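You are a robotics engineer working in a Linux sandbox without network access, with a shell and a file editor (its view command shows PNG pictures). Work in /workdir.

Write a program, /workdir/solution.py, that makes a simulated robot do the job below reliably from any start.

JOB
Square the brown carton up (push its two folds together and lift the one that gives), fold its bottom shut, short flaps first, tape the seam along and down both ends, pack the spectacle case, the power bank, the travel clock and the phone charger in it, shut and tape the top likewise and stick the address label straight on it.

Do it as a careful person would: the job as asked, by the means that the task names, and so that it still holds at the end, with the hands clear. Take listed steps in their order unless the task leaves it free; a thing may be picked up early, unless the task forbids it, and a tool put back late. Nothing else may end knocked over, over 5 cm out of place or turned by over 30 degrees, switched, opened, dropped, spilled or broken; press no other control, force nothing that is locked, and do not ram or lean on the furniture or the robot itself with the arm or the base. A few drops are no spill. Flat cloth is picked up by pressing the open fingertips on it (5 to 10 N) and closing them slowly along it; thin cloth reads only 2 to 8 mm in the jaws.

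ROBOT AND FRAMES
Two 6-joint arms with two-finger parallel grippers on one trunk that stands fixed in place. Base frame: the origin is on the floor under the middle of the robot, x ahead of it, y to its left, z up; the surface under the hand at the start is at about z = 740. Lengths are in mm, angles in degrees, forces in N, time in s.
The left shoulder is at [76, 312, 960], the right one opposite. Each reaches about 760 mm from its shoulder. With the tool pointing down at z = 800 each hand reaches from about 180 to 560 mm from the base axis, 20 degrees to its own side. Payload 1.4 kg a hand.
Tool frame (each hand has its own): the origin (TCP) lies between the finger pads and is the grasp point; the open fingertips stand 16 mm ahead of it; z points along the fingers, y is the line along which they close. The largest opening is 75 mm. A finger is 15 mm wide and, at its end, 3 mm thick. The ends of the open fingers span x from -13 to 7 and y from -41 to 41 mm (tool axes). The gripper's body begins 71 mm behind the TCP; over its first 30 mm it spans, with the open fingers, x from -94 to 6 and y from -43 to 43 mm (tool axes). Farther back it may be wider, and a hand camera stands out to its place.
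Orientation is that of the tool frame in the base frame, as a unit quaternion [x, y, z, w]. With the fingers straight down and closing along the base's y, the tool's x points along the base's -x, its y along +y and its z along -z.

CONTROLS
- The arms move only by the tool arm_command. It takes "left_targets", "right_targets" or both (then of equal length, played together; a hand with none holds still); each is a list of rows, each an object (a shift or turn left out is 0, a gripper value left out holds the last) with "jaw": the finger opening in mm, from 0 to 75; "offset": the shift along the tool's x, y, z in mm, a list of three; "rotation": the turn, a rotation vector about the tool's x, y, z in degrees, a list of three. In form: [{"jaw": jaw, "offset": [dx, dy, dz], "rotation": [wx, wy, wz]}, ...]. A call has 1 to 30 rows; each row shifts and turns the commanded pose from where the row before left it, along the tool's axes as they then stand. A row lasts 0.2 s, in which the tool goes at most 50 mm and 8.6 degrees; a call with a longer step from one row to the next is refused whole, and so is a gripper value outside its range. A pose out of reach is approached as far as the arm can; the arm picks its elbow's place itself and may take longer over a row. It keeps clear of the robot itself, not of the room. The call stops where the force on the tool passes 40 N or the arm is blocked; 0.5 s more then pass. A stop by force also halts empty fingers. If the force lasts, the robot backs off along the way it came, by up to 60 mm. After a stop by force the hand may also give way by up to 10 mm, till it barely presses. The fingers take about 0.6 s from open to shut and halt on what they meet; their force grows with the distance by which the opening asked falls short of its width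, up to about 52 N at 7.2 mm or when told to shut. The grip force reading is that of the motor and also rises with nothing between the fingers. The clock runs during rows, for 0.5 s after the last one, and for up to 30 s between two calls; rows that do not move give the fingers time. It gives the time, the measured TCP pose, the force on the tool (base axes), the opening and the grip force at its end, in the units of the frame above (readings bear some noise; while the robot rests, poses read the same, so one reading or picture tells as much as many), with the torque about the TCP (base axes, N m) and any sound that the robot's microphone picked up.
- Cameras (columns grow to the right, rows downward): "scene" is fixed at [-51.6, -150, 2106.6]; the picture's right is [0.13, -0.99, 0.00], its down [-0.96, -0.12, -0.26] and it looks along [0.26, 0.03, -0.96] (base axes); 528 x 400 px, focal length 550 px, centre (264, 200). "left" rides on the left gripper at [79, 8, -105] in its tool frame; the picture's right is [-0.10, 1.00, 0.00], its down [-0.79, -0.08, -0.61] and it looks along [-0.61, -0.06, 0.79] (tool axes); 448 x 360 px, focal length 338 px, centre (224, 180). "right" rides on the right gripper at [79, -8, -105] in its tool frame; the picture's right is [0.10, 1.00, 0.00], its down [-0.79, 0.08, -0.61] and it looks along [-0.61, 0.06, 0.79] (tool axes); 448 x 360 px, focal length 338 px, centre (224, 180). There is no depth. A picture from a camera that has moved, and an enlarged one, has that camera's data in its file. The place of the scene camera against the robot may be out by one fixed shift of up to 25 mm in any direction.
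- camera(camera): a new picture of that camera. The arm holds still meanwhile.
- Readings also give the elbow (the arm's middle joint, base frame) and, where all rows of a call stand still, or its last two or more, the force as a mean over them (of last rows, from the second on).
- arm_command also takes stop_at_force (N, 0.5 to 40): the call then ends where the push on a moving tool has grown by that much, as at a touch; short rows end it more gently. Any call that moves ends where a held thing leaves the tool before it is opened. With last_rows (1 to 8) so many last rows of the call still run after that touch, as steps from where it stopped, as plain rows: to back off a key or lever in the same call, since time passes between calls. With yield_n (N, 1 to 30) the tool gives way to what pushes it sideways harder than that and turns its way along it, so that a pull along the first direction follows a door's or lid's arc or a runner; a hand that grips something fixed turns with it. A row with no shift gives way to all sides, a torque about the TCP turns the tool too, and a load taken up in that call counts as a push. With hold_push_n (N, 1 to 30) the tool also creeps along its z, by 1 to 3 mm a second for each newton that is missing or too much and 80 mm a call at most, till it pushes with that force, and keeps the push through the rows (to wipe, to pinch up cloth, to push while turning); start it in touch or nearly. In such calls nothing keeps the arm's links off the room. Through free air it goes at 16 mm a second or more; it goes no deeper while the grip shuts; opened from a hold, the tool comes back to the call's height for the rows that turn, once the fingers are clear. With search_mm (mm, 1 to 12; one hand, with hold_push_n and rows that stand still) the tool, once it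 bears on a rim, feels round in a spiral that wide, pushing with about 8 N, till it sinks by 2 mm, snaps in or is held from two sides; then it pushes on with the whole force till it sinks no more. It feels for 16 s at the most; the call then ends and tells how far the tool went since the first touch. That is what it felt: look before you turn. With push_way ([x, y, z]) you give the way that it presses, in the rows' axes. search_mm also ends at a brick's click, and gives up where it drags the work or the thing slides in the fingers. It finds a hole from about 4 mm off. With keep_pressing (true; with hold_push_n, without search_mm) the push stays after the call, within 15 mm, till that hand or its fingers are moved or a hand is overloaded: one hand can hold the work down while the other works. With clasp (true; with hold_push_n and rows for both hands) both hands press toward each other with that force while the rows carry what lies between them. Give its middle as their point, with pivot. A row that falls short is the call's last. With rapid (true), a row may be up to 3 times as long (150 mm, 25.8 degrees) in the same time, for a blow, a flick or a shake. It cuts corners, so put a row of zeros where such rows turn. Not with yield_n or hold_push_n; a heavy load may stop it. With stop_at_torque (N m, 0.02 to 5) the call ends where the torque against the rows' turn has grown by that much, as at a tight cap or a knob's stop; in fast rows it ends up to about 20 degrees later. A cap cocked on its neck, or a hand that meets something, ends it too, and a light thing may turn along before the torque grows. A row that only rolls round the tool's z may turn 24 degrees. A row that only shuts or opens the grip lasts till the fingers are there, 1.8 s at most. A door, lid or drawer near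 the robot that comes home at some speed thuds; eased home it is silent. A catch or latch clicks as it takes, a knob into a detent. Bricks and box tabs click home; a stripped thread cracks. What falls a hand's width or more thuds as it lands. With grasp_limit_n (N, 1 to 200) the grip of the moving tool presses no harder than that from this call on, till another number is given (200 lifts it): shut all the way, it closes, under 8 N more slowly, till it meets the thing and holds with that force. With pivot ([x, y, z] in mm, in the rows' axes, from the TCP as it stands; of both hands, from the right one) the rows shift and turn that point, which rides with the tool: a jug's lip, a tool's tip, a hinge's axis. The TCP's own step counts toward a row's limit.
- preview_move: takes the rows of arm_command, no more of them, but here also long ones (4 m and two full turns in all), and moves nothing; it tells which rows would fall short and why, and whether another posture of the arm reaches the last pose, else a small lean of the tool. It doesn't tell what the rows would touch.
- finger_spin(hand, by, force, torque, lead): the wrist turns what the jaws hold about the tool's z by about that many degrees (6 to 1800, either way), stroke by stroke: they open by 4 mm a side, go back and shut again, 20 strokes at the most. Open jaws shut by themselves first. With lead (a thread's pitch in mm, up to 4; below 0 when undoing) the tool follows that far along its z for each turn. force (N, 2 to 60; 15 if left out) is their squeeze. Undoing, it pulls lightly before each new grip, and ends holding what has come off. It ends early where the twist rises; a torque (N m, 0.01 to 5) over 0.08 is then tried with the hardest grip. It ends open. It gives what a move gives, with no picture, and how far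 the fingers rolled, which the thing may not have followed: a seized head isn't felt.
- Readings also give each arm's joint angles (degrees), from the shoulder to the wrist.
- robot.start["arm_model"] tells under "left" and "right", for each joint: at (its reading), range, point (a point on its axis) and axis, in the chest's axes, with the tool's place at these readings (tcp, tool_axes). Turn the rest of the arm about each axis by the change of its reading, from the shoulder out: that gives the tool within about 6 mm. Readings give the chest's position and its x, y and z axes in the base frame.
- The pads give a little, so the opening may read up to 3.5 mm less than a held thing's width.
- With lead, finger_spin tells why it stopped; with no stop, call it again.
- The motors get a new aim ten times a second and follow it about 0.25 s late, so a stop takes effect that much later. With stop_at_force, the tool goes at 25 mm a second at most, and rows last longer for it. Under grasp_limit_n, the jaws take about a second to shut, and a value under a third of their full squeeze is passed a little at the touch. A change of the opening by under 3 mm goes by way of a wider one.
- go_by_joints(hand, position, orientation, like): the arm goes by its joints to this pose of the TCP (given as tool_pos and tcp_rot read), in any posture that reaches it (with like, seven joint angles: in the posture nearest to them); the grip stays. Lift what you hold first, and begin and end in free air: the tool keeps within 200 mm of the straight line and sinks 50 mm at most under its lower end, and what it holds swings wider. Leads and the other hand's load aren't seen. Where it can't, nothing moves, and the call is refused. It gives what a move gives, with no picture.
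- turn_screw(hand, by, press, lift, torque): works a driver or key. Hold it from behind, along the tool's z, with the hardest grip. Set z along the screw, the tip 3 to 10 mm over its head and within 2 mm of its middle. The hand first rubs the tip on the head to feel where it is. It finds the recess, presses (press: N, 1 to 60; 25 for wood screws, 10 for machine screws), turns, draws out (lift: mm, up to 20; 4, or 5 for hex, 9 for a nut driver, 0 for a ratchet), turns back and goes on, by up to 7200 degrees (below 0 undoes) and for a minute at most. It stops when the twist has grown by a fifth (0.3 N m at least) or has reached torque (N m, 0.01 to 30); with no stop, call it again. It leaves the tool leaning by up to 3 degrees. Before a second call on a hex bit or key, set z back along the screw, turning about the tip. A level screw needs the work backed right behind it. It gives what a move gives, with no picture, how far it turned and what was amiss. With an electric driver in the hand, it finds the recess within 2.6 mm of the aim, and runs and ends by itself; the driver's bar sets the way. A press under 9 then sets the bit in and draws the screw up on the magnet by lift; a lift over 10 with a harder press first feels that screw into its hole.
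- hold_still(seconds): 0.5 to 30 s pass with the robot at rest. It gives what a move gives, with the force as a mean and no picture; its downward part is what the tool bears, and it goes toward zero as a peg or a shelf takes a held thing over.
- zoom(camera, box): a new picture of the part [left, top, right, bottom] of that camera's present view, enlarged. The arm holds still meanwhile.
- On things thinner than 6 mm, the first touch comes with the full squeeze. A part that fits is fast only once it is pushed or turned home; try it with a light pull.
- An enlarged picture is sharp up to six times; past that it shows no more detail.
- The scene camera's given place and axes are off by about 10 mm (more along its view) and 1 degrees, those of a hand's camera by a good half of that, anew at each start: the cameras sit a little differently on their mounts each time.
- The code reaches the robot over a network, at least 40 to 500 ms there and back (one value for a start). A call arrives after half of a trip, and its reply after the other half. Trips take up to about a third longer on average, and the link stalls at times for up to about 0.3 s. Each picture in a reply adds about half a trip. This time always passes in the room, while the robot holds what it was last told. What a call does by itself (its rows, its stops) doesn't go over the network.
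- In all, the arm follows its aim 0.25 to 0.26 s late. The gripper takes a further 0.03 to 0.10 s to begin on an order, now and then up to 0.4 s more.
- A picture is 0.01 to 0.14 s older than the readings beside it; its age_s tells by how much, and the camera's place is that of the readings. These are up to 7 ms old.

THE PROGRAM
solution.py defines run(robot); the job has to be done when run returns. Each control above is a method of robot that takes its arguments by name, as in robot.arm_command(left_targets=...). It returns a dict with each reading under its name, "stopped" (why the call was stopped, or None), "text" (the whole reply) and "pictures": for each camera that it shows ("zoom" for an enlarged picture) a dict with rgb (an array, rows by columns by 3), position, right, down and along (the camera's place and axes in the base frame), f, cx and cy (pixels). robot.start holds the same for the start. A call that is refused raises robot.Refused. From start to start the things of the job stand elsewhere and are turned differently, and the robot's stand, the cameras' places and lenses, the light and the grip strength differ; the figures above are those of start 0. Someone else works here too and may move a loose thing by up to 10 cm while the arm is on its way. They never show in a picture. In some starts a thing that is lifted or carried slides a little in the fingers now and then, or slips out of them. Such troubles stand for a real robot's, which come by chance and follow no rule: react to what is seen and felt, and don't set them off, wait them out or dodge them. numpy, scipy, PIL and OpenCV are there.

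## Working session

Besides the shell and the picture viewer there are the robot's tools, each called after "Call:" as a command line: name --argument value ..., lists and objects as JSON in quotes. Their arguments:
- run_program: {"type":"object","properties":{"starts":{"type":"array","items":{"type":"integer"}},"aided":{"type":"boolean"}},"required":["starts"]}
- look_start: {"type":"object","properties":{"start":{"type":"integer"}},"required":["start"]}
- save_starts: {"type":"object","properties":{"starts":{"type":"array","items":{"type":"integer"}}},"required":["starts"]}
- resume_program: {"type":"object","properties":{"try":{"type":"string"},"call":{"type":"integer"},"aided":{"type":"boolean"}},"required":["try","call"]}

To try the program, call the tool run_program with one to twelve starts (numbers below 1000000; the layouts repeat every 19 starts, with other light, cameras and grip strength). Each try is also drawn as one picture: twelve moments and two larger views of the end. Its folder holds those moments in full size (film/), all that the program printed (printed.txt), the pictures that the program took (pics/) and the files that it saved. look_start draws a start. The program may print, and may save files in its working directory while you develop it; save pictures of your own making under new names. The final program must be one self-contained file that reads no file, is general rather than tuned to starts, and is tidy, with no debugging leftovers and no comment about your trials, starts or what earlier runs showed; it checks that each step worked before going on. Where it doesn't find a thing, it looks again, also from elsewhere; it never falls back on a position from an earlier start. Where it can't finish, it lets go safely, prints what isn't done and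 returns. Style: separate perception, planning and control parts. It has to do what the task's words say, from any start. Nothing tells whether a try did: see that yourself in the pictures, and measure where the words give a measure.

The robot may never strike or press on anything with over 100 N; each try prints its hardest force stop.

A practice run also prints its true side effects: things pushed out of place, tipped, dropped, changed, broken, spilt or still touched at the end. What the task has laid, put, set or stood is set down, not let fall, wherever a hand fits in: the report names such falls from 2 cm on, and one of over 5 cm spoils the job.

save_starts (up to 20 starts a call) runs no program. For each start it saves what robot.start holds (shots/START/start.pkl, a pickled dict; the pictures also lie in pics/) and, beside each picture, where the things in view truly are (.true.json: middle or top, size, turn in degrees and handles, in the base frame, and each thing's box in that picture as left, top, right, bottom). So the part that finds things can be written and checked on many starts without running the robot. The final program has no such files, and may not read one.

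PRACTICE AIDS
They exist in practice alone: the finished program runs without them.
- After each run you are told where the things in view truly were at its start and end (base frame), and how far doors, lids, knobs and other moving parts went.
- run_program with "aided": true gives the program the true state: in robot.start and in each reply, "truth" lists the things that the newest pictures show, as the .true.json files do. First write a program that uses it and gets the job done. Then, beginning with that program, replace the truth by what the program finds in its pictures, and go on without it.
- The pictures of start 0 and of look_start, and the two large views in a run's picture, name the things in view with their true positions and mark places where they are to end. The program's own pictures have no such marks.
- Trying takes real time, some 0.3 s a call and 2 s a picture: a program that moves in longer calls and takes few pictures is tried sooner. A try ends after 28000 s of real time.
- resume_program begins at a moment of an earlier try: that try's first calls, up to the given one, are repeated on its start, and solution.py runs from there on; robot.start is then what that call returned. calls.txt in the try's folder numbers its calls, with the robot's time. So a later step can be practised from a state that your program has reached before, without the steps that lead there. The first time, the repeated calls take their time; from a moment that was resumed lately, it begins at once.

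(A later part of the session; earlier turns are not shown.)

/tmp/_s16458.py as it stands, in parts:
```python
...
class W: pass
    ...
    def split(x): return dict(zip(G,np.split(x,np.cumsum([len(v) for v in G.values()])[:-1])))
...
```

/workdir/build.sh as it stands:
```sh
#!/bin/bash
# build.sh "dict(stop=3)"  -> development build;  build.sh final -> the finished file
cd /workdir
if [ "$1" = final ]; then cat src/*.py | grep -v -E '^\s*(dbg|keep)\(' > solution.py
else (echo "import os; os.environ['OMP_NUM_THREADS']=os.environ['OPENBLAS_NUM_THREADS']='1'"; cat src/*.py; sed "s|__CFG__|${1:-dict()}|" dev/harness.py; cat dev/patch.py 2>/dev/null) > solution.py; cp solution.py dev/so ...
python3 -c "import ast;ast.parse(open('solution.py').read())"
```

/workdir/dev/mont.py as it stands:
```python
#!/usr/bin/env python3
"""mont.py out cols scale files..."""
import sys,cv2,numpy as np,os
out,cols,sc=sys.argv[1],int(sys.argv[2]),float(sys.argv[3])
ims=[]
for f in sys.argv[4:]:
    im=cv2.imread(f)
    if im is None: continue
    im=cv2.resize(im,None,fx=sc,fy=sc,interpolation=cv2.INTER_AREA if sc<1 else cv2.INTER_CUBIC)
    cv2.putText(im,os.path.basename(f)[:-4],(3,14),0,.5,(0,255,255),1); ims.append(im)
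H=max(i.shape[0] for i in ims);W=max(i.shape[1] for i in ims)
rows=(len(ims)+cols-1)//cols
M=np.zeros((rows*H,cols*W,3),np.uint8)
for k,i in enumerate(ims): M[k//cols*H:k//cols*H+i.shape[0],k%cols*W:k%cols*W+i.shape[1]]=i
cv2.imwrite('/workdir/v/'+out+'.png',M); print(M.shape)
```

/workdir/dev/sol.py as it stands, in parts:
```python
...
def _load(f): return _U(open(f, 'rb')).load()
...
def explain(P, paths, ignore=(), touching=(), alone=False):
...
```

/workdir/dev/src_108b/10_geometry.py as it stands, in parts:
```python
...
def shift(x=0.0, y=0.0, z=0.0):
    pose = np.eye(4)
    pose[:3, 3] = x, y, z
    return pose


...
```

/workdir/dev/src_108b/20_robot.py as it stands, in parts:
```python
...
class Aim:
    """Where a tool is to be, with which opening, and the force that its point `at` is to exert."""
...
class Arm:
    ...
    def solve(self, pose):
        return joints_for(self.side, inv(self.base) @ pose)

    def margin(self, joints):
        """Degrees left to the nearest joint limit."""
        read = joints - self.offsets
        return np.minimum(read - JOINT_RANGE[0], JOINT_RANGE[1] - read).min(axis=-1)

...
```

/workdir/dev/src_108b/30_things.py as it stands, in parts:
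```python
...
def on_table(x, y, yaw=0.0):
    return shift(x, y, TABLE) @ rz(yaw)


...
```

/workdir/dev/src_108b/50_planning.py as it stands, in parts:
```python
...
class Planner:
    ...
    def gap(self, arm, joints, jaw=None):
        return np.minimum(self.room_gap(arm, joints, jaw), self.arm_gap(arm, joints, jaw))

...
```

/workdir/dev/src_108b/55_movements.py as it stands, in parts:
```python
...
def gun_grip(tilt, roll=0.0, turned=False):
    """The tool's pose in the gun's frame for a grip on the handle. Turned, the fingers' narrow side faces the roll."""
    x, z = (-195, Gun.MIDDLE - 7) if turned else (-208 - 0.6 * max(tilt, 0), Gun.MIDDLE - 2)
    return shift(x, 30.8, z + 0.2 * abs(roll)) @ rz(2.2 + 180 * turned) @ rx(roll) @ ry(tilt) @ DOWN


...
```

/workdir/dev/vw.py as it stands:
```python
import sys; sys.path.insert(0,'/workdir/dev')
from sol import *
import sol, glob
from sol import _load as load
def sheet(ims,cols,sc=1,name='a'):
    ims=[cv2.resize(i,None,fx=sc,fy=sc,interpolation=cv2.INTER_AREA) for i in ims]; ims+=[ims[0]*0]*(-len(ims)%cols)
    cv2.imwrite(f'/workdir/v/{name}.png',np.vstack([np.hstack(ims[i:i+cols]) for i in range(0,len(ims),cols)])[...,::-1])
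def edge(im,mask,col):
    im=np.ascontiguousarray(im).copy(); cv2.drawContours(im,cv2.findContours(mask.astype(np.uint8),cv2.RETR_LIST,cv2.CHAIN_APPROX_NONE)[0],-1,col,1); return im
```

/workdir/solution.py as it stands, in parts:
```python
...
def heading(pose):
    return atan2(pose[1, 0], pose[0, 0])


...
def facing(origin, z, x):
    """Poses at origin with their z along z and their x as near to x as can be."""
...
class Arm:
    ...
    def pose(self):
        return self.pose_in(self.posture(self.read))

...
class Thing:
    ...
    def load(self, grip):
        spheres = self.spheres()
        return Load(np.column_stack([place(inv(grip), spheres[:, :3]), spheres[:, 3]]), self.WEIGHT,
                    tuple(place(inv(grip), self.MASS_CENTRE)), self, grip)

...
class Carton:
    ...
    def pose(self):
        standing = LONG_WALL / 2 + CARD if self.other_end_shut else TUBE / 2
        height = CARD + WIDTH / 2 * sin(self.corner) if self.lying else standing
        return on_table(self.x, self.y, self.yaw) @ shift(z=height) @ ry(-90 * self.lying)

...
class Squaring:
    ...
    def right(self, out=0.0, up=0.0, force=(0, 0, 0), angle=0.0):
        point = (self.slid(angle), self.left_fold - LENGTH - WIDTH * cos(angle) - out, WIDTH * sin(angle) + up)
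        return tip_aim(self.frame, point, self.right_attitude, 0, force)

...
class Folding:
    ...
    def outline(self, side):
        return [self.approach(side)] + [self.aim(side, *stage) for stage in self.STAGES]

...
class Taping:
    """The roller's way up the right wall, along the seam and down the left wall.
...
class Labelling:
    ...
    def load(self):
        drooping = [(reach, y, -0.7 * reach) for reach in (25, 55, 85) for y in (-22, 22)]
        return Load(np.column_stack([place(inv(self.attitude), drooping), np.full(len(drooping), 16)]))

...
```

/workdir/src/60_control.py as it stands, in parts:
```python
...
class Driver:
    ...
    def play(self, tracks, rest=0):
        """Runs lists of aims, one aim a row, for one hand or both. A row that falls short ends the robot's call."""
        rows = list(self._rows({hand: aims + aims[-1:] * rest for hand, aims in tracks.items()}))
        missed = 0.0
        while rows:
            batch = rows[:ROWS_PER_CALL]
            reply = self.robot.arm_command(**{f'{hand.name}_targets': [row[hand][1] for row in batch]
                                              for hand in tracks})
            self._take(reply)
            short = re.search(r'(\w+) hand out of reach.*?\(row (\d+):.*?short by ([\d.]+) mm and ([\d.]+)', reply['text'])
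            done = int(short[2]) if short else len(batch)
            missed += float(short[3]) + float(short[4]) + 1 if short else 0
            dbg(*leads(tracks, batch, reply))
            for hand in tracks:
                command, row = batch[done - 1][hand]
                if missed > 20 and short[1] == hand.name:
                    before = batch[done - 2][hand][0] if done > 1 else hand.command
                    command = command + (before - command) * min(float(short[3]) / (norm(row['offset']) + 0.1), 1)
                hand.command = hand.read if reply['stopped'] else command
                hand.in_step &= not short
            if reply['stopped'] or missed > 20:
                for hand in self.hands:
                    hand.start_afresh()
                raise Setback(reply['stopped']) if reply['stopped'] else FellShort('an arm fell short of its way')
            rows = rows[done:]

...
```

```bash
cd /workdir; sed -n '555,680p' runs/109_start108/calls.txt | sed 's/arm_command/a/; s/ s / /' | tr '\n' ';'; ls runs/109_start108/pics | grep png | awk -F_ '$1>570 && $1<760' | tr '\n' ' '; sed -n 1,197p src/50_planning.py
```

```text
555 1239.6 a;556 1239.7 camera;557 1245.4 a;558 1255.6 a;559 1257.0 a;560 1257.1 camera;561 1258.2 a;562 1259.8 a;563 1259.9 camera;564 1261.5 a;565 1262.9 a;566 1265.7 a;567 1266.9 a;568 1268.5 a;569 1269.7 a;570 1270.7 a;571 1272.0 a;572 1275.1 a;573 1280.2 a;574 1281.5 a;575 1281.6 camera;576 1282.7 a;577 1284.3 a;578 1284.4 camera;579 1286.0 a;580 1287.4 a;581 1294.1 a;582 1295.5 a;583 1296.3 a;584 1299.5 a;585 1300.3 a;586 1301.1 a;587 1301.9 a;588 1303.5 a;589 1304.5 a;590 1306.0 a;591 1308.2 a;592 1314.5 a;593 1315.9 a;594 1316.0 camera;595 1316.1 camera;596 1340.0 a;597 1341.6 a;598 1343.0 a;599 1344.2 a;600 1345.4 a;601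 1346.6 a;602 1348.0 a;603 1349.4 a;604 1350.6 a;605 1351.8 a;606 1352.9 a;607 1361.5 hold_still;608 1366.2 a;609 1370.2 a;610 1371.7 a;611 1371.8 camera;612 1371.9 camera;613 1380.7 a;614 1385.4 a;615 1387.0 a;616 1388.6 a;617 1389.8 a;618 1390.8 a;619 1391.8 a;620 1392.6 a;621 1393.4 a;622 1394.6 a;623 1395.7 a;624 1396.7 a;625 1405.2 hold_still;626 1409.9 a;627 1415.2 a;628 1416.6 a;629 1416.7 camera;630 1416.8 camera;631 1421.9 a;632 1423.7 a;633 1424.9 a;634 1426.1 a;635 1427.1 a;636 1427.9 a;637 1429.3 a;638 1429.4 camera;639 1441.3 a;640 1443.9 a;641 1445.3 a;642 1445.4 camera;643 1446.5 a;644 1447.3 a;645 1448.1 a;646 1449.0 a;647 1450.6 a;648 1451.6 a;649 1451.7 camera;650 1453.3 a;651 1454.8 a;652 1461.5 a;653 1464.6 a;654 1466.8 a;655 1469.1 a;656 1471.5 a;657 1474.5 a;658 1475.3 a;659 1476.1 a;660 1480.5 a;661 1483.8 a;662 1487.4 a;663 1492.4 a;664 1498.9 a;665 1499.9 a;666 1504.7 a;667 1507.3 a;668 1509.7 a;669 1511.1 a;670 1512.2 a;671 1514.6 a;672 1519.1 a;673 1524.9 a;674 1531.2 a;675 1532.0 a;676 1532.8 a;677 1533.6 a;678 1534.4 a;679 1535.2 a;680 1536.0 a;573_left.png 578_left.png 590_right.png 593_right.png 610_left.png 611_right.png 614_right.png 618_left.png 621_left.png 634_right.png 637_right.png 653_left.png 654_right.png 671_left.png 672_right.png 690_left.png 691_right.png 699_right.png 703_right.png 710_right.png 758_right.png # ======================================================================================================
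# PLANNING
# ======================================================================================================

def sphere_gaps(centres, radii, other_centres, other_radii):
    """The smallest gap between two sets of spheres, for each posture."""
    squares = ((centres ** 2).sum(axis=-1)[..., :, None] + (other_centres ** 2).sum(axis=-1)[..., None, :]
               - 2 * centres @ np.swapaxes(other_centres, -1, -2))
    return (np.sqrt(np.maximum(squares, 0)) - radii[:, None] - other_radii).min(axis=(-1, -2))


def wall_at(y):
    """An obstacle for all that may stand farther out to one side."""
    return [Box(shift(0, y + 200 * np.sign(y), 1000), vec(1500, 200, 900))]


class Planner:
    """Knows what stands in the room, rates postures and finds ways between them."""

    FINGERTIPS = 4      # the first spheres of a hand

    def __init__(self, arms, rng):
        self.arms, self.rng = arms, rng
        self.table = None
        self.obstacles = {'robot': ROBOT_BODY, 'table': [Box(shift(600, 0, TABLE - 100), vec(600, 1500, 100))],
                          'left side': wall_at(560), 'right side': wall_at(-690)}

    def other(self, arm):
        return self.arms[arm is self.arms[0]]

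    def room_gap(self, arm, joints, jaw=None, ignore=(), touching=()):
        """Gap to the obstacles and to the arm itself. The fingertips and the load may meet those `touching`."""
        centres, radii = arm.spheres(joints, jaw)
        upper = len(radii) - len(UPPER_ARM_SPHERES)
        hand = upper - len(FOREARM_SPHERES) - len(WRIST_SPHERES)
        gap = sphere_gaps(centres[..., :hand, :], radii[:hand], centres[..., upper:, :], radii[upper:]) - 10
        moving = np.arange(upper + 4)
        passive = np.r_[self.FINGERTIPS:hand - len(arm.load.spheres), hand:upper + 4]
        for name, boxes in self.obstacles.items():
            if name not in ignore:
                which = passive if name in touching else moving
                for box in boxes:
                    gap = np.minimum(gap, (box.distance(centres[..., which, :]) - radii[which]).min(axis=-1))
        return gap

    def arm_gap(self, arm, joints, jaw=None, other_joints=None, other_jaw=None):
        other = self.other(arm)
        theirs = other.spheres(other.joints if other_joints is None else other_joints, other_jaw)
        return sphere_gaps(*arm.spheres(joints, jaw), *theirs) - 4

    def gap(self, arm, joints, jaw=None):
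        return np.minimum(self.room_gap(arm, joints, jaw), self.arm_gap(arm, joints, jaw))

    def over_table(self, arm, joints):
        """How far inside the table's edge a load would land if it slipped out of the hand, for each posture."""
        if arm.load.thing is None:
            return np.full(len(joints), np.inf)
        return np.array([self.table.room([point]) for point in arm.tool(joints)[:, :3, 3]])

    def guard_gap(self, commands, jaws):
        """The gap that the robot's own guard sees round the commanded arms, to its body and to one another."""
        spheres = [arm.spheres(own, jaws.get(arm), as_read=True) for arm, own in commands.items()]
        gaps = [(box.distance(centres[..., :-3, :]) - radii[:-3]).min() - 6 * (box is DECK)
                for centres, radii in spheres[:len(jaws)] for box in ROBOT_BODY]
        return min(gaps + [sphere_gaps(*one, *other).min() for one, other in combinations(spheres, 2)])

    def strain(self, paths, ignore=(), touching=(), alone=False):
        """A cost for following aims, given for one arm or for both: 0 with room to spare all round."""
        cost, joints, commands, jaws = 0.0, {}, {}, {}
        for arm, aims in paths.items():
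            joints[arm] = arm.solve(np.array([aim.pose for aim in aims]))
            jaws[arm] = max(arm.width if aim.jaw is None else aim.jaw for aim in aims)
            effort = arm.effort_for(joints[arm], [aim.force for aim in aims], aims[0].at)
            commands[arm] = arm.commands_for(joints[arm], effort)
            margin = min(arm.margin(joints[arm]).min(), arm.margin(commands[arm] + arm.offsets).min() + 2)
            gap = self.room_gap(arm, joints[arm], jaws[arm], ignore, touching).min()
            cost += max(8 - margin, 0) ** 2 / 8 + 10 * max(3 - margin, 0) + shortfall(gap, 12)
        if not alone:
            arm = next(iter(paths))
            other = self.other(arm)
            commands.setdefault(other, other.command)
            cost += shortfall(self.arm_gap(arm, joints[arm], jaws[arm], joints.get(other), jaws.get(other)).min(), 16)
        gap = self.guard_gap(commands, jaws)
        return cost + shortfall(gap, 16) + 3 * max(8 - gap, 0)

    def best(self, paths_for, settings, penalty=None, **allowances):
        """Chooses the settings of a movement, each given as name: (usual value, spread), for the least strain."""
        usual, spread = np.array(list(settings.values()), float).T

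        def chosen(away):
            return dict(zip(settings, usual + away * spread))

        def cost(away):
            return ((away ** 2 + away ** 4).sum() + (penalty(**chosen(away)) if penalty else 0)
                    + self.strain(paths_for(**chosen(away)), **allowances))

        def search():
            away, least = descend(cost, 0 * usual, 1, 20 * len(usual) + 20, self.rng, enough=0.3)
            return away if least < 0.5 else minimize(cost, away, method='BFGS', options=dict(maxiter=14, eps=0.01)).x

        away = search()
        if cost(away) > 8:
            away = min(away, search(), search(), key=cost)
        return chosen(away), cost(away)

    def look_postures(self, arm, targets, eye, spread, border=None):
        """Free postures whose hand camera is near an eye point and looks at some points, with a cost for each.

        With a border (a value of y) the arm keeps to its side of that instead of minding the other arm.
        """
        eyes = eye + spread * self.rng.normal(size=(1500, 3))
        towards = targets.mean(axis=0) - eyes
        cameras = facing(eyes, towards, self.rng.normal(size=eyes.shape)) @ rx(self.rng.uniform(-17, -6, len(eyes)))
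        joints = arm.solve(cameras @ inv(arm.camera))
        good = np.flatnonzero((arm.margin(joints) > 5) & reads_well(joints) & (norm(towards, axis=1) > 200))[:150]
        centres, radii = arm.spheres(joints[good], OPEN)
        aside = (self.arm_gap(arm, joints[good], OPEN) if border is None
                 else (arm.side * (centres[..., 1] - border) - radii).min(axis=-1))
        good = good[(aside > 20) & (self.room_gap(arm, joints[good], OPEN) > 28)]
        local = (targets - eyes[good, None]) @ cameras[good, :3, :3]
        out, down = np.abs(local[..., 0] / local[..., 2]), local[..., 1] / local[..., 2]
        past_fingers = (down < np.maximum(out - 0.5, -0.2)) | (out < 0.2) & (down < 0.33)
        unseen = 1 - (past_fingers & (out < 0.62) & (down > -0.5)).mean(axis=1)
        return joints[good], norm(eyes[good] - eye, axis=1) + 0.4 * norm(joints[good] - arm.joints, axis=1) + 200 * unseen

    def look_posture(self, arm, targets, eye, border=None):
        joints, costs = np.zeros((0, 6)), np.zeros(0)
        for spread in (35, 70, 120, 200, 200, 300):
            more = self.look_postures(arm, np.atleast_2d(targets), eye, spread, border)
            joints, costs = np.vstack([joints, more[0]]), np.r_[costs, more[1]]
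            if len(joints) >= (10 if spread < 200 else 1):
                return joints[costs.argmin()]
        raise Setback(f'the {arm.name} camera has no place to look from')

    def varied_look_postures(self, arm, target, count):
        """Postures that look at a target and differ as much as can be, in a short round trip."""
        pool = np.vstack([self.look_postures(arm, target + 40 * self.rng.normal(size=(1, 3)),
                                             vec(300, 200 * arm.side, 1050), 130, -40)[0] for _ in range(8)])
        chosen = [arm.joints]
        for _ in range(count):
            chosen.append(pool[cdist(pool, chosen).min(axis=1).argmax()])
        tour = [chosen.pop(0)]
        while chosen:
            tour.append(chosen.pop(cdist(tour[-1:], chosen).argmin()))
        return tour[1:]

    def way_out(self, arm):
        """A straight shift of the tool, upward if it can be, that takes the arm away from what it is close to."""
        ways = unit(np.vstack([UP, -arm.pose[:3, 2], UP + self.rng.normal(size=(80, 3))]))
        joints = arm.solve(np.array([[shift(*reach * way) @ arm.pose for reach in (8, 20, 40, 65)] for way in ways]))
        gaps = np.minimum([self.room_gap(arm, joints), self.arm_gap(arm, joints)], 25)
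        merits = gaps.sum(axis=(0, 2)) + 40 * ways[:, 2] + 20 * np.minimum(arm.margin(joints).min(axis=1) - 3, 0)
        return 65 * ways[merits.argmax()]

    def free_together(self, goals, jaw):
        """Whether both arms can go straight to their goals at the same time."""
        shares = np.linspace(0, 1, 40)[:, None]
        (arm, own), (other, theirs) = [(arm, arm.joints + shares * (goal - arm.joints)) for arm, goal in goals.items()]
        gaps = (self.room_gap(arm, own, jaw), self.room_gap(other, theirs, jaw), self.arm_gap(arm, own, jaw, theirs, jaw))
        return all(gap.min() > min(20, gap[0] - 1, gap[-1] - 1) for gap in gaps)

    def route(self, arm, goal, jaw=None):
        """Postures to pass on the way to a goal, by a road map whose links are tested as they are needed."""
        ends = np.array([arm.joints, goal])
        end_gaps, inside = self.gap(arm, ends, jaw), self.over_table(arm, ends).min()
        if end_gaps[1] < -12 or arm.margin(goal) < -5:
            raise Setback(f'the {arm.name} arm cannot take the pose that is needed')

        def free(joints, wanted):
            needed = np.minimum(wanted, (end_gaps - 2 + wanted / 60 * cdist(joints, ends)).min(axis=1))
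            return (self.gap(arm, joints, jaw) > needed) & (self.over_table(arm, joints) > min(inside, 70) - 120 / wanted)

        for count, spread, wanted in ((0, 0, 22), (60, 20, 22), *[(120, 35, 15)] * 2, *[(200, 25, 8), (250, 50, 4)] * 2):
            shares = np.clip(self.rng.uniform(-0.3, 1.3, (count, 1)), 0, 1)
            scatter = spread * self.rng.random((count, 1)) * self.rng.normal(size=(count, 6))
            nodes = ends[0] + shares * (ends[1] - ends[0]) + scatter
            nodes = np.vstack([ends, nodes[(arm.margin(nodes) > 3) & free(nodes, wanted)] if count else nodes])
            lengths = cdist(nodes, nodes) ** 1.1 + 15
            tested = set()
            for _ in range(1 + 2 * count):
                _, before = dijkstra(lengths, indices=1, return_predecessors=True)
                if before[0] < 0:
                    break
                way = [0]
                while way[-1] != 1:
                    way.append(before[way[-1]])
                for a, b in zip(way, way[1:]):
                    steps = int(norm(nodes[a] - nodes[b]) / 3) + 2
                    if (a, b) not in tested and not free(np.linspace(nodes[a], nodes[b], steps), wanted).all():
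                        lengths[a, b] = lengths[b, a] = 0
                        break
                    tested.add((a, b))
                else:
                    return list(nodes[way[1:]])
        raise Setback(f'the {arm.name} arm finds no free way')
```

```bash
cd /workdir; sed -n '672,720p' runs/109_start108/calls.txt | sed 's/arm_command/a/; s/ s / /' | tr '\n' ';'; echo; sed -n 1,226p src/20_robot.py
```

```text
672 1519.1 a;673 1524.9 a;674 1531.2 a;675 1532.0 a;676 1532.8 a;677 1533.6 a;678 1534.4 a;679 1535.2 a;680 1536.0 a;681 1536.8 a;682 1537.6 a;683 1538.6 a;684 1539.4 a;685 1540.2 a;686 1541.0 a;687 1541.8 a;688 1542.6 a;689 1543.4 a;690 1544.2 a;691 1545.0 a;692 1545.8 a;693 1552.6 a;694 1556.0 a;695 1557.4 a;696 1557.5 camera;697 1559.6 a;698 1561.0 a;699 1561.1 camera;700 1563.2 a;701 1564.7 a;702 1564.7 camera;703 1567.3 a;704 1568.7 a;705 1568.8 camera;706 1575.6 a;707 1577.6 a;708 1579.0 a;709 1579.1 camera;710 1579.2 camera;711 1581.7 a;712 1583.1 a;713 1583.2 camera;714 1583.4 camera;715 1587.5 a;716 1588.9 a;717 1589.0 camera;718 1589.2 camera;719 1591.7 a;720 1593.1 a;
# ======================================================================================================
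# MODEL OF THE ROBOT
# ======================================================================================================

TABLE = 740.0
DOWN = ry(180)                          # tool straight down, closing along the base's y
TIP = vec(2, 0, 16)                     # the end of the shut fingers, in the tool frame
OPEN = 75.0
FLANGE = ry(90) @ shift(44, 0, 166.3)   # from the last joint to the tool
UPPER_ARM, FOREARM, FOREARM_RISE, WRIST_LINK = 264.0, 245.0, 60.0, 74.0
JOINT_RANGE = np.array([[-148, -88, 24, -88, 2, -118], [173, 118, 175, 88, 178, 118]], float)
STIFFNESS = np.radians([80, 80, 80, 10, 10, 10])        # N m for each degree that a joint lags its command
FRICTION = vec(0.3, 0.83, 0.48, 0.35, 0.42, 0.42)       # degrees of lag before a joint moves
FLEX = vec(0.05, 0.05, 0.05, 0.3, 0.3, 0.3)             # degrees for each N m, unseen by the motors
PLAY = vec(0.15, 0.25, 0.12, 0.1, 0.13, 0)              # degrees, taken up on the side of the load
LINK_WEIGHTS = ((1, (0, 0, 132), 12.2), (2, (122, 0, 30), 8.3), (3, (37, 0, 0), 4.5),
                (4, (0, 0, 0), 3.4), (5, (85, 0, 0), 7.4))
DECK_FRONT = 160.0                      # of the plate on which the arms stand
DECK = Box(shift(DECK_FRONT - 200, 0, 819), vec(200, 455, 36))
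ROBOT_BODY = [DECK, Box(shift(0, 0, 1130), vec(48, 48, 280)), Box(shift(10, 0, 1450), vec(100, 150, 110)),
              *[Box(shift(60, y, 905), vec(55, 55, 55)) for y in (300, -300)]]


def reach_to(side, point):
    """How far a point is from the upright axis of an arm."""
    return norm(point[:2] - vec(60, 300 * side))


def link_frames(side, joints):
    """The frames of the six joints and of the tool; side is 1 for the left arm and -1 for the right."""
    q = np.moveaxis(np.asarray(joints, float), -1, 0)
    frames = [shift(60, 300 * side, 960) @ rz(-side * q[0])]
    for step in (shift(20) @ ry(q[1]), shift(z=UPPER_ARM) @ ry(q[2] - 90),
                 shift(FOREARM, 0, FOREARM_RISE) @ ry(q[3]), shift(WRIST_LINK) @ rz(side * (q[4] - 90)),
                 rx(-side * q[5]), FLANGE):
        frames.append(frames[-1] @ step)
    return frames


def joints_for(side, tool):
    """Inverse kinematics. A pose beyond reach comes out with the elbow past its range."""
    hand = shift(-60, -300 * side, -960) @ tool @ inv(FLANGE)
    azimuth = atan2(hand[..., 1, 3], hand[..., 0, 3])
    hand = rz(-azimuth) @ hand
    swing = np.degrees(np.arcsin(np.clip(hand[..., 1, 0], -1, 1)))
    pitch = wrap(atan2(-hand[..., 2, 0], hand[..., 0, 0]) - 60) + 60
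    rolled = rz(-swing) @ ry(-pitch) @ hand
    out = hand[..., 0, 3] - 20 - WRIST_LINK * cos(pitch)
    up = hand[..., 2, 3] + WRIST_LINK * sin(pitch)
    lower = np.hypot(FOREARM, FOREARM_RISE)
    stretch = (out ** 2 + up ** 2 - UPPER_ARM ** 2 - lower ** 2) / (2 * UPPER_ARM * lower)
    bend = np.degrees(np.arccos(np.clip(stretch, -1, 1))) - 60 * np.maximum(stretch - 1, 0)
    shoulder = atan2(out, up) - atan2(lower * sin(bend), UPPER_ARM + lower * cos(bend))
    elbow = bend + atan2(FOREARM_RISE, FOREARM)
    return np.stack([-side * azimuth, shoulder, elbow, pitch - shoulder - elbow + 90, 90 + side * swing,
                     -side * atan2(rolled[..., 2, 1], rolled[..., 1, 1])], axis=-1)


def reads_well(joints):
    """Whether postures keep away from those in which two joints act alike; there the readings go astray."""
    wrist = link_frames(1, joints)[4][..., :2, 3]
    return (norm(wrist - (60, 300), axis=-1) * sin(joints[..., 4]) > 110) & (np.abs(joints[..., 4] - 90) < 65)


def joint_axes(side, frames):
    return np.stack([sign * frame[..., :3, column] for frame, column, sign
                     in zip(frames, (2, 1, 1, 1, 2, 0), (-side, 1, 1, 1, side, -side))], axis=-2)


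def levers(side, frames, point):
    """The torque on each joint for a unit force at a point along each base axis (6 x 3, in m)."""
    arms = [point - frame[..., :3, 3] for frame in frames[:6]]
    return np.cross(joint_axes(side, frames), np.stack(arms, axis=-2)) / 1000


def shift_rates(side, joints):
    """The degrees by which each joint turns to shift the tool by 1 mm along each base axis (6 x 3)."""
    frames = link_frames(side, joints)
    effects = np.hstack([levers(side, frames, frames[-1][:3, 3]), 0.3 * joint_axes(side, frames)])
    return np.degrees(effects @ inv(effects.T @ effects + 0.007 ** 2 * np.eye(6)))[:, :3] / 1000


def gravity_torques(side, joints):
    frames = link_frames(side, joints)
    return sum(-weight * levers(side, frames, frames[link][..., :3, :] @ vec(*centre, 1))[..., 2]
               * (np.arange(6) <= link) for link, centre, weight in LINK_WEIGHTS)


def sag(side, joints, effort=0.0):
    """How far the links lie from the motors' readings, under their weight and the motors' further effort."""
    torques = gravity_torques(side, joints) - effort
    return FLEX * torques + PLAY * np.tanh(torques / 0.05)


def hand_spheres(side, jaw):
    """Spheres (x, y, z, radius) in the tool frame that fill the hand, from the fingertips back."""
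    fingers = [(x, sign * (jaw / 2 + out), z, radius) for x, z, out, radius
               in ((2, 11, 1, 5), (-3, -2, 1, 9), (-6, -18, 2, 13), (-25, -28, 3, 13), (-8, -48, 7, 17),
                   (-42, -49, 6, 18), (-82, -52, 9, 17)) for sign in (-1, 1)]
    body = [(x, y, -69, 17) for x in (-78, -44, -10) for y in (-27, 0, 27)]
    wrist = [(-44, 0, -100, 31), (-44, 0, -130, 31), (-44, 0, -166, 38)]
    camera = [(0, 0, -115, 15), (35, 0, -115, 15), (79, 8 * side, -112, 26)]
    return np.array(fingers + body + wrist + camera, float)


UPPER_ARM_SPHERES = np.array([(0, 0, z, 40) for z in np.linspace(UPPER_ARM, 0, 7)])
FOREARM_SPHERES = np.array([(x, -11, FOREARM_RISE + 9, radius) for x, radius
                            in zip(np.linspace(24, FOREARM, 7), (57, 48, 40, 35, 35, 40, 48))])
WRIST_SPHERES = np.array([(0, 5, 0, 41), (40, 0, 55, 33), (WRIST_LINK, 0, 62, 39)], float)


@dataclass
class Load:
    """What a hand carries, in the tool frame."""
    spheres: np.ndarray = field(default_factory=lambda: np.zeros((0, 4)))
    weight: float = 0.0
    centre: tuple = (0, 0, 0)
    thing: object = None
    grip: np.ndarray = None     # the tool's pose in the thing's frame

    def __bool__(self):
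        return len(self.spheres) > 0


@dataclass
class Aim:
    """Where a tool is to be, with which opening, and the force that its point `at` is to exert."""
    pose: np.ndarray
    jaw: float = None
    force: tuple = (0, 0, 0)
    at: tuple = tuple(TIP)

    def moved(self, by):
        return replace(self, pose=shift(*by) @ self.pose)

    def pressing(self, force):
        return replace(self, force=force)

    def towards(self, other, share):
        force = (1 - share) * vec(*self.force) + share * vec(*other.force)
        return replace(other, pose=blend(self.pose, other.pose, share, other.at), force=force)


class Arm:
    """One arm: its calibration and its present state.

    Unless called `read`, joint angles are those at which a faultless arm on `base` would hold the tool where it is.
    """

    def __init__(self, name, side):
        self.name, self.side = name, side
        self.offsets = np.zeros(6)      # true joint angles less their readings
        self.base = np.eye(4)           # the shift by which the robot itself makes up for these offsets
        self.mount = np.eye(4)          # the hand camera in the tool frame, as the robot gives it
        self.mount_error = np.eye(4)    # the true camera against that
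        self.table_tint = np.zeros(3)   # the colour in which that camera sees the table
        self.load = Load()
        self.read = np.zeros(6)
        self.command = np.zeros(6)      # the joint angles last asked of the motors
        self.effort = np.zeros(6)       # torques asked for beyond the arm's own weight
        self.width = OPEN

    def posture(self, read):
        """What the tool's pose depends on besides the calibration: the bent links' angles and the shift rates."""
        return read + sag(self.side, read, self.effort), shift_rates(self.side, read)

    def pose_in(self, posture):
        bent, rates = posture
        return link_frames(self.side, bent + self.offsets + rates @ self.base[:3, 3])[-1]

    @property
    def pose(self):
        return self.pose_in(self.posture(self.read))

    @property
    def joints(self):
        return self.solve(self.pose)

    @property
    def camera(self):
        return self.mount @ self.mount_error

    def mount_in(self, picture):
        """The camera's mount by a picture's data, which also makes up for the rounding of the joint readings."""
        return inv(link_frames(self.side, self.read)[-1]) @ facing(picture['position'], picture['along'], picture['right'])

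    @property
    def tip(self):
        return place(self.pose, TIP)

    def tool(self, joints):
        return self.base @ link_frames(self.side, joints)[-1]

    def solve(self, pose):
        return joints_for(self.side, inv(self.base) @ pose)

    def margin(self, joints):
        """Degrees left to the nearest joint limit."""
        read = joints - self.offsets
        return np.minimum(read - JOINT_RANGE[0], JOINT_RANGE[1] - read).min(axis=-1)

    def levers(self, joints, point):
        frames = link_frames(self.side, joints)
        return levers(self.side, frames, (frames[-1] @ vec(*point, 1))[..., :3])

    def effort_for(self, joints, force, at):
        """The torques that bear the load and exert a force at a point of the tool."""
        pushing = np.einsum('...ij,...j->...i', self.levers(joints, at), np.asarray(force, float))
        return pushing + self.levers(joints, self.load.centre)[..., 2] * self.load.weight

    def commands_for(self, joints, effort):
        """What to ask of the soft joints for them to stand at these angles and exert these torques."""
        return joints - self.offsets - sag(self.side, joints, effort) + effort / STIFFNESS

    def spheres(self, joints, jaw=None, as_read=False):
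        """Centres and radii of the spheres that fill the hand, its load, the wrist, forearm and upper arm."""
        frames = link_frames(self.side, joints)
        hand = np.vstack([hand_spheres(self.side, self.width if jaw is None else jaw), self.load.spheres])
        parts = ((frames[6], hand), (frames[3], WRIST_SPHERES), (frames[2], FOREARM_SPHERES),
                 (frames[1], UPPER_ARM_SPHERES))
        centres = [own[:, :3] @ np.swapaxes(frame[..., :3, :3], -1, -2) + frame[..., None, :3, 3]
                   for frame, own in parts]
        return (np.concatenate(centres, axis=-2) + (0 if as_read else self.base[:3, 3]),
                np.concatenate([own[:, 3] for _, own in parts]))
```

```bash
cd /workdir; cat dev/py; cat runs/109_start108/pics/710_right.json | head -c 600; echo; ls runs | grep -E "_start(13|32|51|70)$" | tail -5; ls runs/108_start70 | grep state_ | tr '\n' ' '
```

```text
#!/bin/bash
# py < script : runs a script with the development helpers
cd /workdir; (echo "import sys; sys.path.insert(0,'/workdir/dev'); from st import *"; cat) > /tmp/_s$$.py; python3 /tmp/_s$$.py "$@"
{"position": [486.7, -637.0, 877.9], "right": [0.5963, -0.8022, -0.0298], "down": [-0.6714, -0.5187, 0.5294], "along": [-0.4401, -0.2957, -0.8479], "f": 338.5, "cx": 224.0, "cy": 180.0, "age_s": 0.045}
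101_start13
102_start13
104_start13
107_start51
108_start70
state_1.pkl state_2.pkl state_3.pkl state_4.pkl 
```

```bash
cd /workdir; cd runs/109_start108/pics; python3 /workdir/dev/mont.py a 3 1 699_right.png 703_right.png 710_right.png 2>&1 | tail -1; ls /workdir/v/a.png v/a.png 2>/dev/null
```

```text
(360, 1344, 3)
/workdir/v/a.png
```

View /workdir/v/a.png

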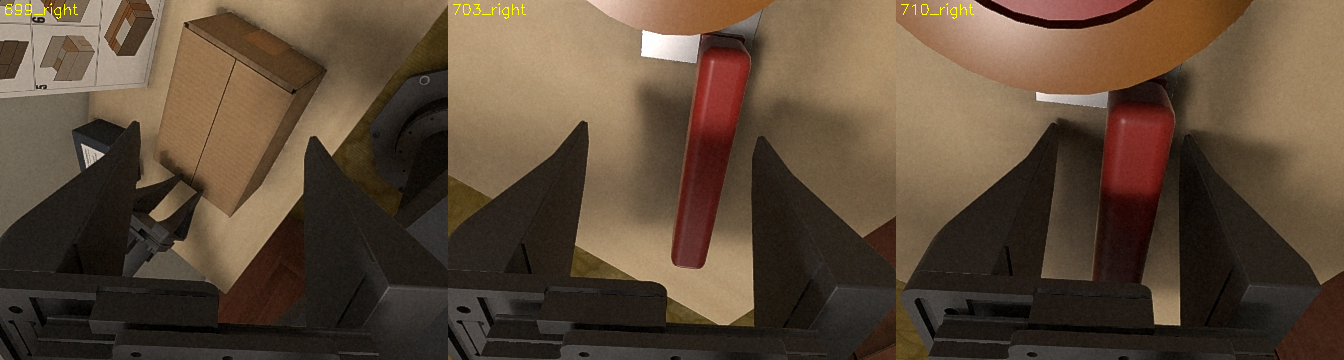

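```bash
cd /workdir; ./build.sh "dict()"; cp dev/final_109.py solution.py; cat dev/st.py | head -40; dev/py <<'EOF'
job=sol._load('runs/108_start70/state_4.pkl')[0]
P=job.planner
print('gun home',job.gun_home[:3,3],heading(job.gun_home),'now',job.gun.pose[:3,3],heading(job.gun.pose))
for n,b in P.obstacles.items():
    if n in('right side','unseen back','leaflet'): print(n,[(x.pose[:3,3],x.half) for x in b])
print(job.table.outline.reshape(-1,2).min(0),job.table.outline.reshape(-1,2).max(0))
import json,glob
for f in sorted(glob.glob('runs/109_start108/pics/*_right.json')):
    p=json.load(open(f))
    if p['position'][2]<900 and p['position'][1]<-400:
        tool=facing(np.array(p['position']),np.array(p['along']),np.array(p['right']))@inv(job.right.mount)
        g=tool@inv(Taping.GRIP)
        print(f[-15:],tool[:3,3],heading(tool),'gun if turned',g[:3,3],heading(g))
EOF
```

```text
import sys; sys.path.insert(0,'/workdir/dev')
from vw import *
def state(run,k):
    job,first,n,truth=sol._load(f'/workdir/runs/{run}/state_{k}.pkl'); sol._H.truth=truth; sol._H.log=sys.stdout; return job
def views_of(run,limit=999):
    st=int(run.split('start')[1]); fs=sorted(f for f in glob.glob(f'/workdir/runs/{run}/pics/*.json') if 'true' not in f and 'scene' not in f)
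    class R: pass
    r=R(); r.start=pickle.load(open(f'/workdir/shots/{st}/start.pkl','rb')); job=Job(r); V=[]
    for f in fs[2:2+limit]:
        j=json.load(open(f)); h=job.left if 'left' in f else job.right
        p=dict(j,rgb=cv2.imread(f[:-4]+'png')[...,::-1]); h.read=joints_for(h.side,facing(p['position'],p['along'],p['right'])@inv(h.mount))
        V.append(View(p,h,job.planner.other(h))); V[-1].file=f; V[-1].age=j.get('age_s')
    return job,V
def spotview(specs,name='a',cols=3):
    ims=[]
    for run,k in specs:
        (thing,views,behind,pose),truth=sol._load(f'/workdir/runs/{run}/k_{k:04d}_spot.pkl')
        for v in views[:1]:
            s=Silhouette(v,thing.colours,behind)
            im=v.rgb.copy()
            im[s.mask & grown(~s.mask,1)]=(0,255,0)
            im[s.hidden & grown(~s.hidden,1)]=(255,0,255)
            if pose is not None:
                c=v.covered(thing.solids(pose)); im[c & grown(~c,1)]=(255,255,0)
            ims.append(im)
    while len(ims)%cols: ims.append(ims[0]*0)
    cv2.imwrite(f'/workdir/v/{name}.png',np.vstack([np.hstack(ims[i:i+cols]) for i in range(0,len(ims),cols)])[...,::-1])
def cartonview(run,k,name='a',states=None):
    (exp,views,loose,found),truth=sol._load(f'/workdir/runs/{run}/k_{k:04d}_carton.pkl')
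    c,q=find_carton(exp,views,loose); print('expected',exp,'\nfound',c,q,'\nchosen',found)
    ims=[]
    for v in views[:4]:
        s=Silhouette(v,('card','orange')); im=v.rgb.copy()
        im[s.mask & grown(~s.mask,1)]=(0,255,0); im[s.hidden & grown(~s.hidden,1)]=(255,0,255)
        m=v.covered(c.solids()); im[m & grown(~m,1)]=(255,255,0)
        ims+=[v.rgb,im]
    cv2.imwrite(f'/workdir/v/{name}.png',np.vstack([np.hstack(ims[i:i+4]) for i in range(0,len(ims),4)])[...,::-1])
gun home [ 706.7 -606.5  740. ] 7.264609400510597 now [ 608.5 -673.4  740. ] 14.552040595502207
right side [(array([    0., -1045.,  1000.]), array([1500.,  200.,  900.]))]
leaflet [(array([ 650.1, -251.6,  881.1]), array([165.9, 240. ,   2. ]))]
unseen back [(array([ 860.1,    0. , 1000. ]), array([ 100., 1500.,  900.]))]
[ 260. -840.] [670. 330.]
/178_right.json [ 493.5 -596.2  767.5] -170.17492751787304 gun if turned [ 314.6 -594.7  681.1] -171.77524285549475
/338_right.json [ 406.9 -688.7  768.7] -167.28229865283487 gun if turned [ 219.2 -695.7  704. ] -169.10116287194185
/378_right.json [ 420.2 -681.   763.1] 29.57225104559305 gun if turned [ 607.4 -617.1  744.8] 27.533093106493975
/710_right.json [ 430.4 -676.   765.1] 30.835237810373588 gun if turned [ 616.2 -608.1  747. ] 28.791492674682782
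```

```bash
cd /workdir; dev/py <<'EOF'
job=sol._load('runs/108_start70/state_4.pkl')[0]
P=job.planner; R=job.right
P.obstacles.pop('tape gun'); P.obstacles.pop('carton')
for x,y,a in((607,-617,27.5),(616,-608,28.8),(616,-608,24),(616,-608,18)):
  for tilt in (0,4,8):
    g=gun_grip(tilt,turned=True); R.load=job.gun.load(g)
    pose=shift(z=70)@on_table(x,y,a)@g
    q=R.solve(pose); print(a,tilt,q,'%.1f %.1f'%(R.margin(q),P.gap(R,q,24)),sol.explain(P,{R:[Aim(pose,24)]}))
EOF
python3 - <<'EOF'
import json,glob
for f in sorted(glob.glob('/workdir/runs/109_start108/pics/*_right.json')):
    n=int(f.split('/')[-1].split('_')[0])
    if 160<n<480 or n>690 and n<775:
        p=json.load(open(f)); print(n,[round(v) for v in p['position']],end='; ')
EOF
```

```text
27.5 0 [-50.9  72.8  25.8  81.5  90.   99.4] 1.8 38.9 r0J3=26 r0*J3=25
27.5 4 [-52.2  70.5  31.2  77.8  86.   98.1] 7.0 41.5 
27.5 8 [-53.4  69.1  34.8  75.1  82.1  97. ] 9.7 43.3 
28.8 0 [-49.7  79.   13.3  87.8  90.   99.3] -10.7 33.4 r0J3=13 r0*J3=13
28.8 4 [-51.   74.1  23.8  81.5  86.   98. ] -0.1 37.8 r0J3=24 r0*J3=23
28.8 8 [-52.2  71.9  29.2  77.9  82.1  96.9] 5.3 40.2 r0*J3=29
24 0 [-48.9  63.8  43.5  72.7  90.  104.9] 12.1 47.1 
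24 4 [-50.2  62.2  47.3  69.5  86.1 103.6] 13.5 49.1 
24 8 [-51.4  61.1  50.5  66.7  82.2 102.5] 14.7 50.6 
18 0 [-47.6  55.8  58.7  65.5  90.  112.2] 4.9 55.5 r0J6=112 r0*J6=112
18 4 [-48.9  54.3  62.4  61.9  86.3 111. ] 6.1 57.5 
18 8 [-50.1  53.1  65.7  58.5  82.5 109.9] 7.3 59.1 
171 [391, -607, 920]; 178 [391, -605, 851]; 192 [337, -556, 1099]; 219 [321, -478, 1162]; 235 [243, -360, 1206]; 250 [269, -373, 1224]; 269 [273, -403, 1234]; 288 [282, -378, 1205]; 301 [266, -387, 1195]; 310 [265, -382, 1214]; 314 [486, -674, 948]; 330 [282, -388, 1227]; 333 [322, -729, 932]; 338 [316, -707, 863]; 359 [264, -376, 1190]; 367 [284, -394, 1198]; 371 [476, -639, 949]; 378 [477, -643, 876]; 417 [259, -371, 1180]; 431 [268, -375, 1191]; 446 [199, -359, 1165]; 459 [259, -410, 1179]; 479 [280, 53, 945]; 691 [277, -390, 1173]; 699 [281, -399, 1160]; 703 [477, -637, 927]; 710 [487, -637, 878]; 758 [389, -598, 1085]; 761 [377, -621, 1189]; 764 [352, -624, 1180]; 767 [363, -616, 1163]; 773 [255, -210, 1131]; 
```

```bash
cd /workdir; python3 - <<'EOF'
import cv2,glob,numpy as np
rows=[]
for s in (100,101,102,103,104,105,106,107,109,110,111):
    fs=sorted(glob.glob(f'runs/109_start{s}/pics/*.png'),key=lambda f:int(f.split('/')[-1].split('_')[0]))
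    l=[f for f in fs if 'left' in f][-1]; r=[f for f in fs if 'right' in f][-1]
    for f in (l,r):
        im=cv2.resize(cv2.imread(f)[:280,50:400],(300,240)); cv2.putText(im,str(s),(3,18),0,0.6,(0,255,255),2); rows.append(im)
while len(rows)%6: rows.append(rows[0]*0)
cv2.imwrite('v/a.png',np.vstack([np.hstack(rows[i:i+6]) for i in range(0,len(rows),6)]))
EOF
awk '{d=$2-p; p=$2; if (d>20) print $1,$2,d}' runs/109_start110/calls.txt | tr '\n' ';'
```

```text
187 463.1 24.1;299 792.9 23.3;392 1091.2 25.8;599 1631.3 22;
```

View /workdir/v/a.png

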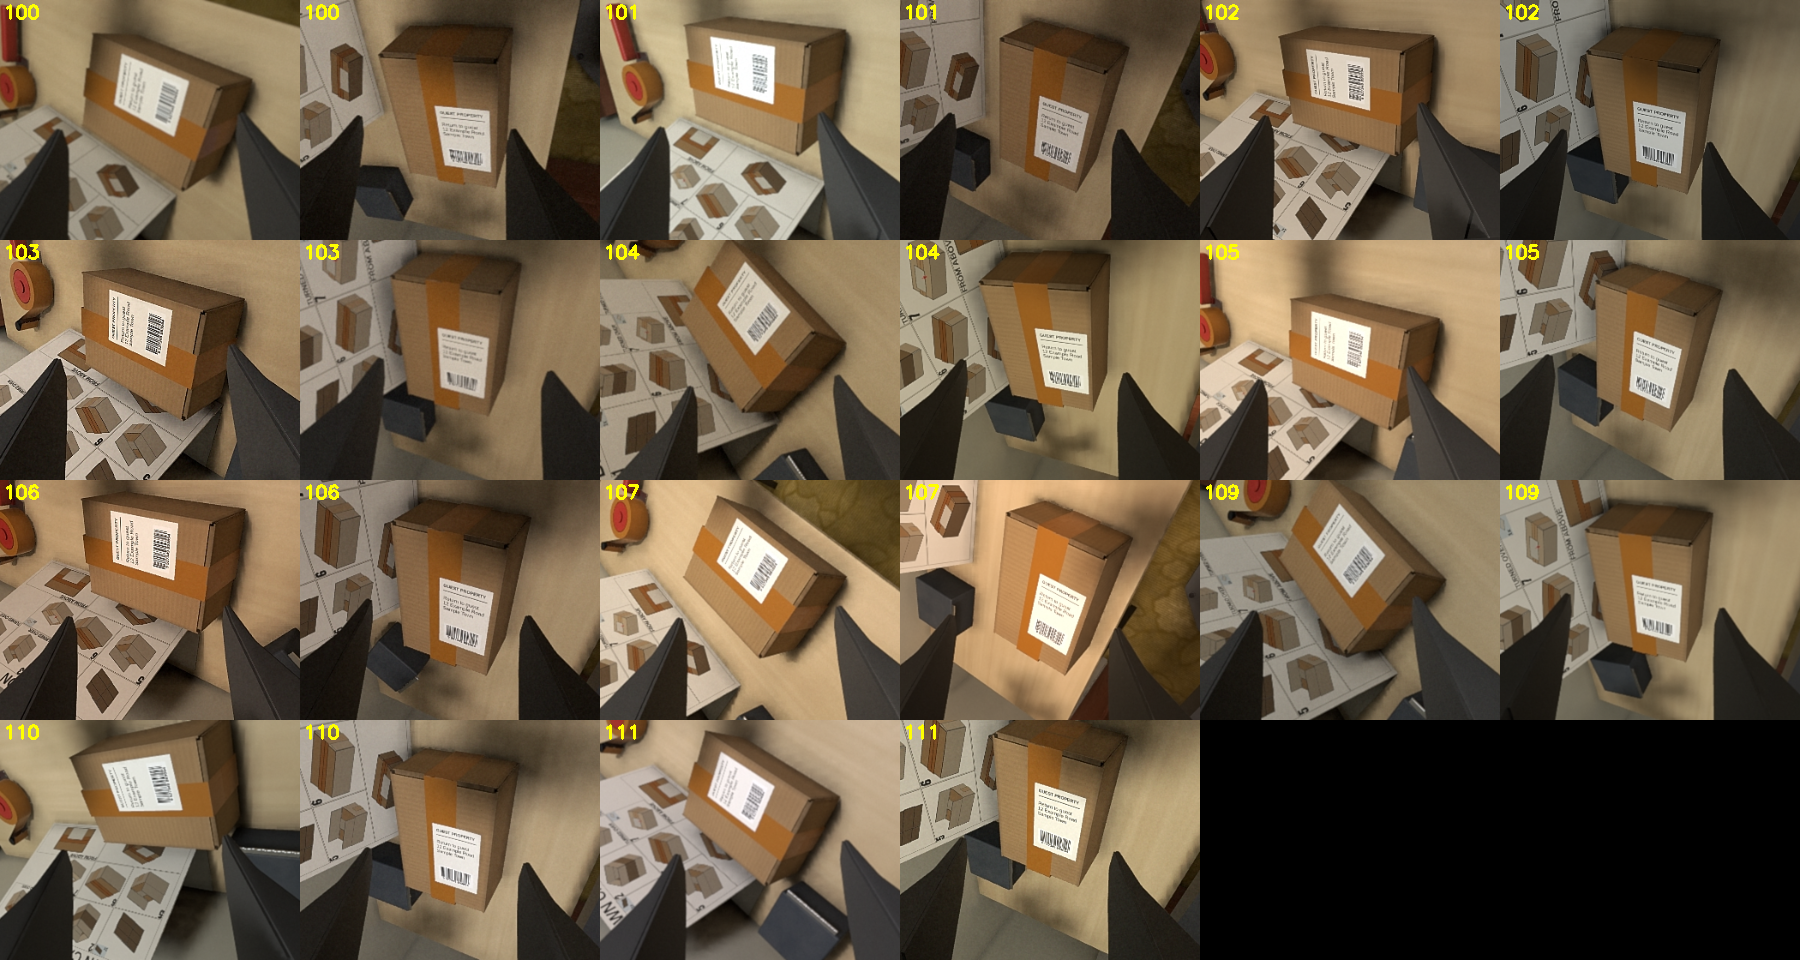

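```bash
cd /workdir; awk '{d=$2-p; p=$2; if (d>9 || $4=="hold_still"|| $4=="go_by_joints") printf "%s %d %d %s; ", $1,$2,d,substr($4,1,1)}' runs/109_start110/calls.txt; echo; echo; awk '{d=$2-p; p=$2; if (d>9 || $4=="hold_still"|| $4=="go_by_joints") printf "%s %d %d %s; ", $1,$2,d,substr($4,1,1)}' runs/109_start111/calls.txt;  echo; echo; awk '{d=$2-p; p=$2; if ( $4=="hold_still"|| $4=="go_by_joints") printf "%s %d %d %s; ", $1,$2,d,substr($4,1,1)}' runs/109_start103/calls.txt
```

```text
1 1 1 g; 2 2 1 g; 78 142 11 a; 79 159 16 a; 155 320 16 h; 162 352 17 a; 174 401 10 a; 187 463 24 a; 198 487 8 h; 217 537 8 h; 244 618 11 a; 287 716 1 g; 289 722 1 g; 290 734 11 a; 293 750 13 a; 296 767 14 a; 299 792 23 a; 326 876 17 a; 380 1032 15 a; 392 1091 25 a; 405 1143 11 a; 451 1255 9 a; 570 1528 13 a; 582 1572 10 a; 593 1597 8 h; 599 1631 22 a; 611 1659 8 h; 626 1705 16 a; 680 1864 11 a; 

1 1 1 g; 2 1 0 g; 78 120 10 a; 79 150 29 a; 85 184 19 a; 145 301 16 h; 152 331 16 a; 177 435 26 a; 188 457 8 h; 194 488 20 a; 205 513 8 h; 287 738 25 a; 299 800 29 a; 399 1041 32 a; 486 1220 15 a; 499 1276 25 a; 512 1300 8 h; 518 1329 17 a; 530 1354 8 h; 545 1398 17 a; 600 1545 12 a; 

1 1 1 g; 2 1 0 g; 150 257 16 h; 194 403 8 h; 215 465 0 g; 221 485 9 g; 234 511 8 h; 552 1326 8 h; 571 1388 8 h; 
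```

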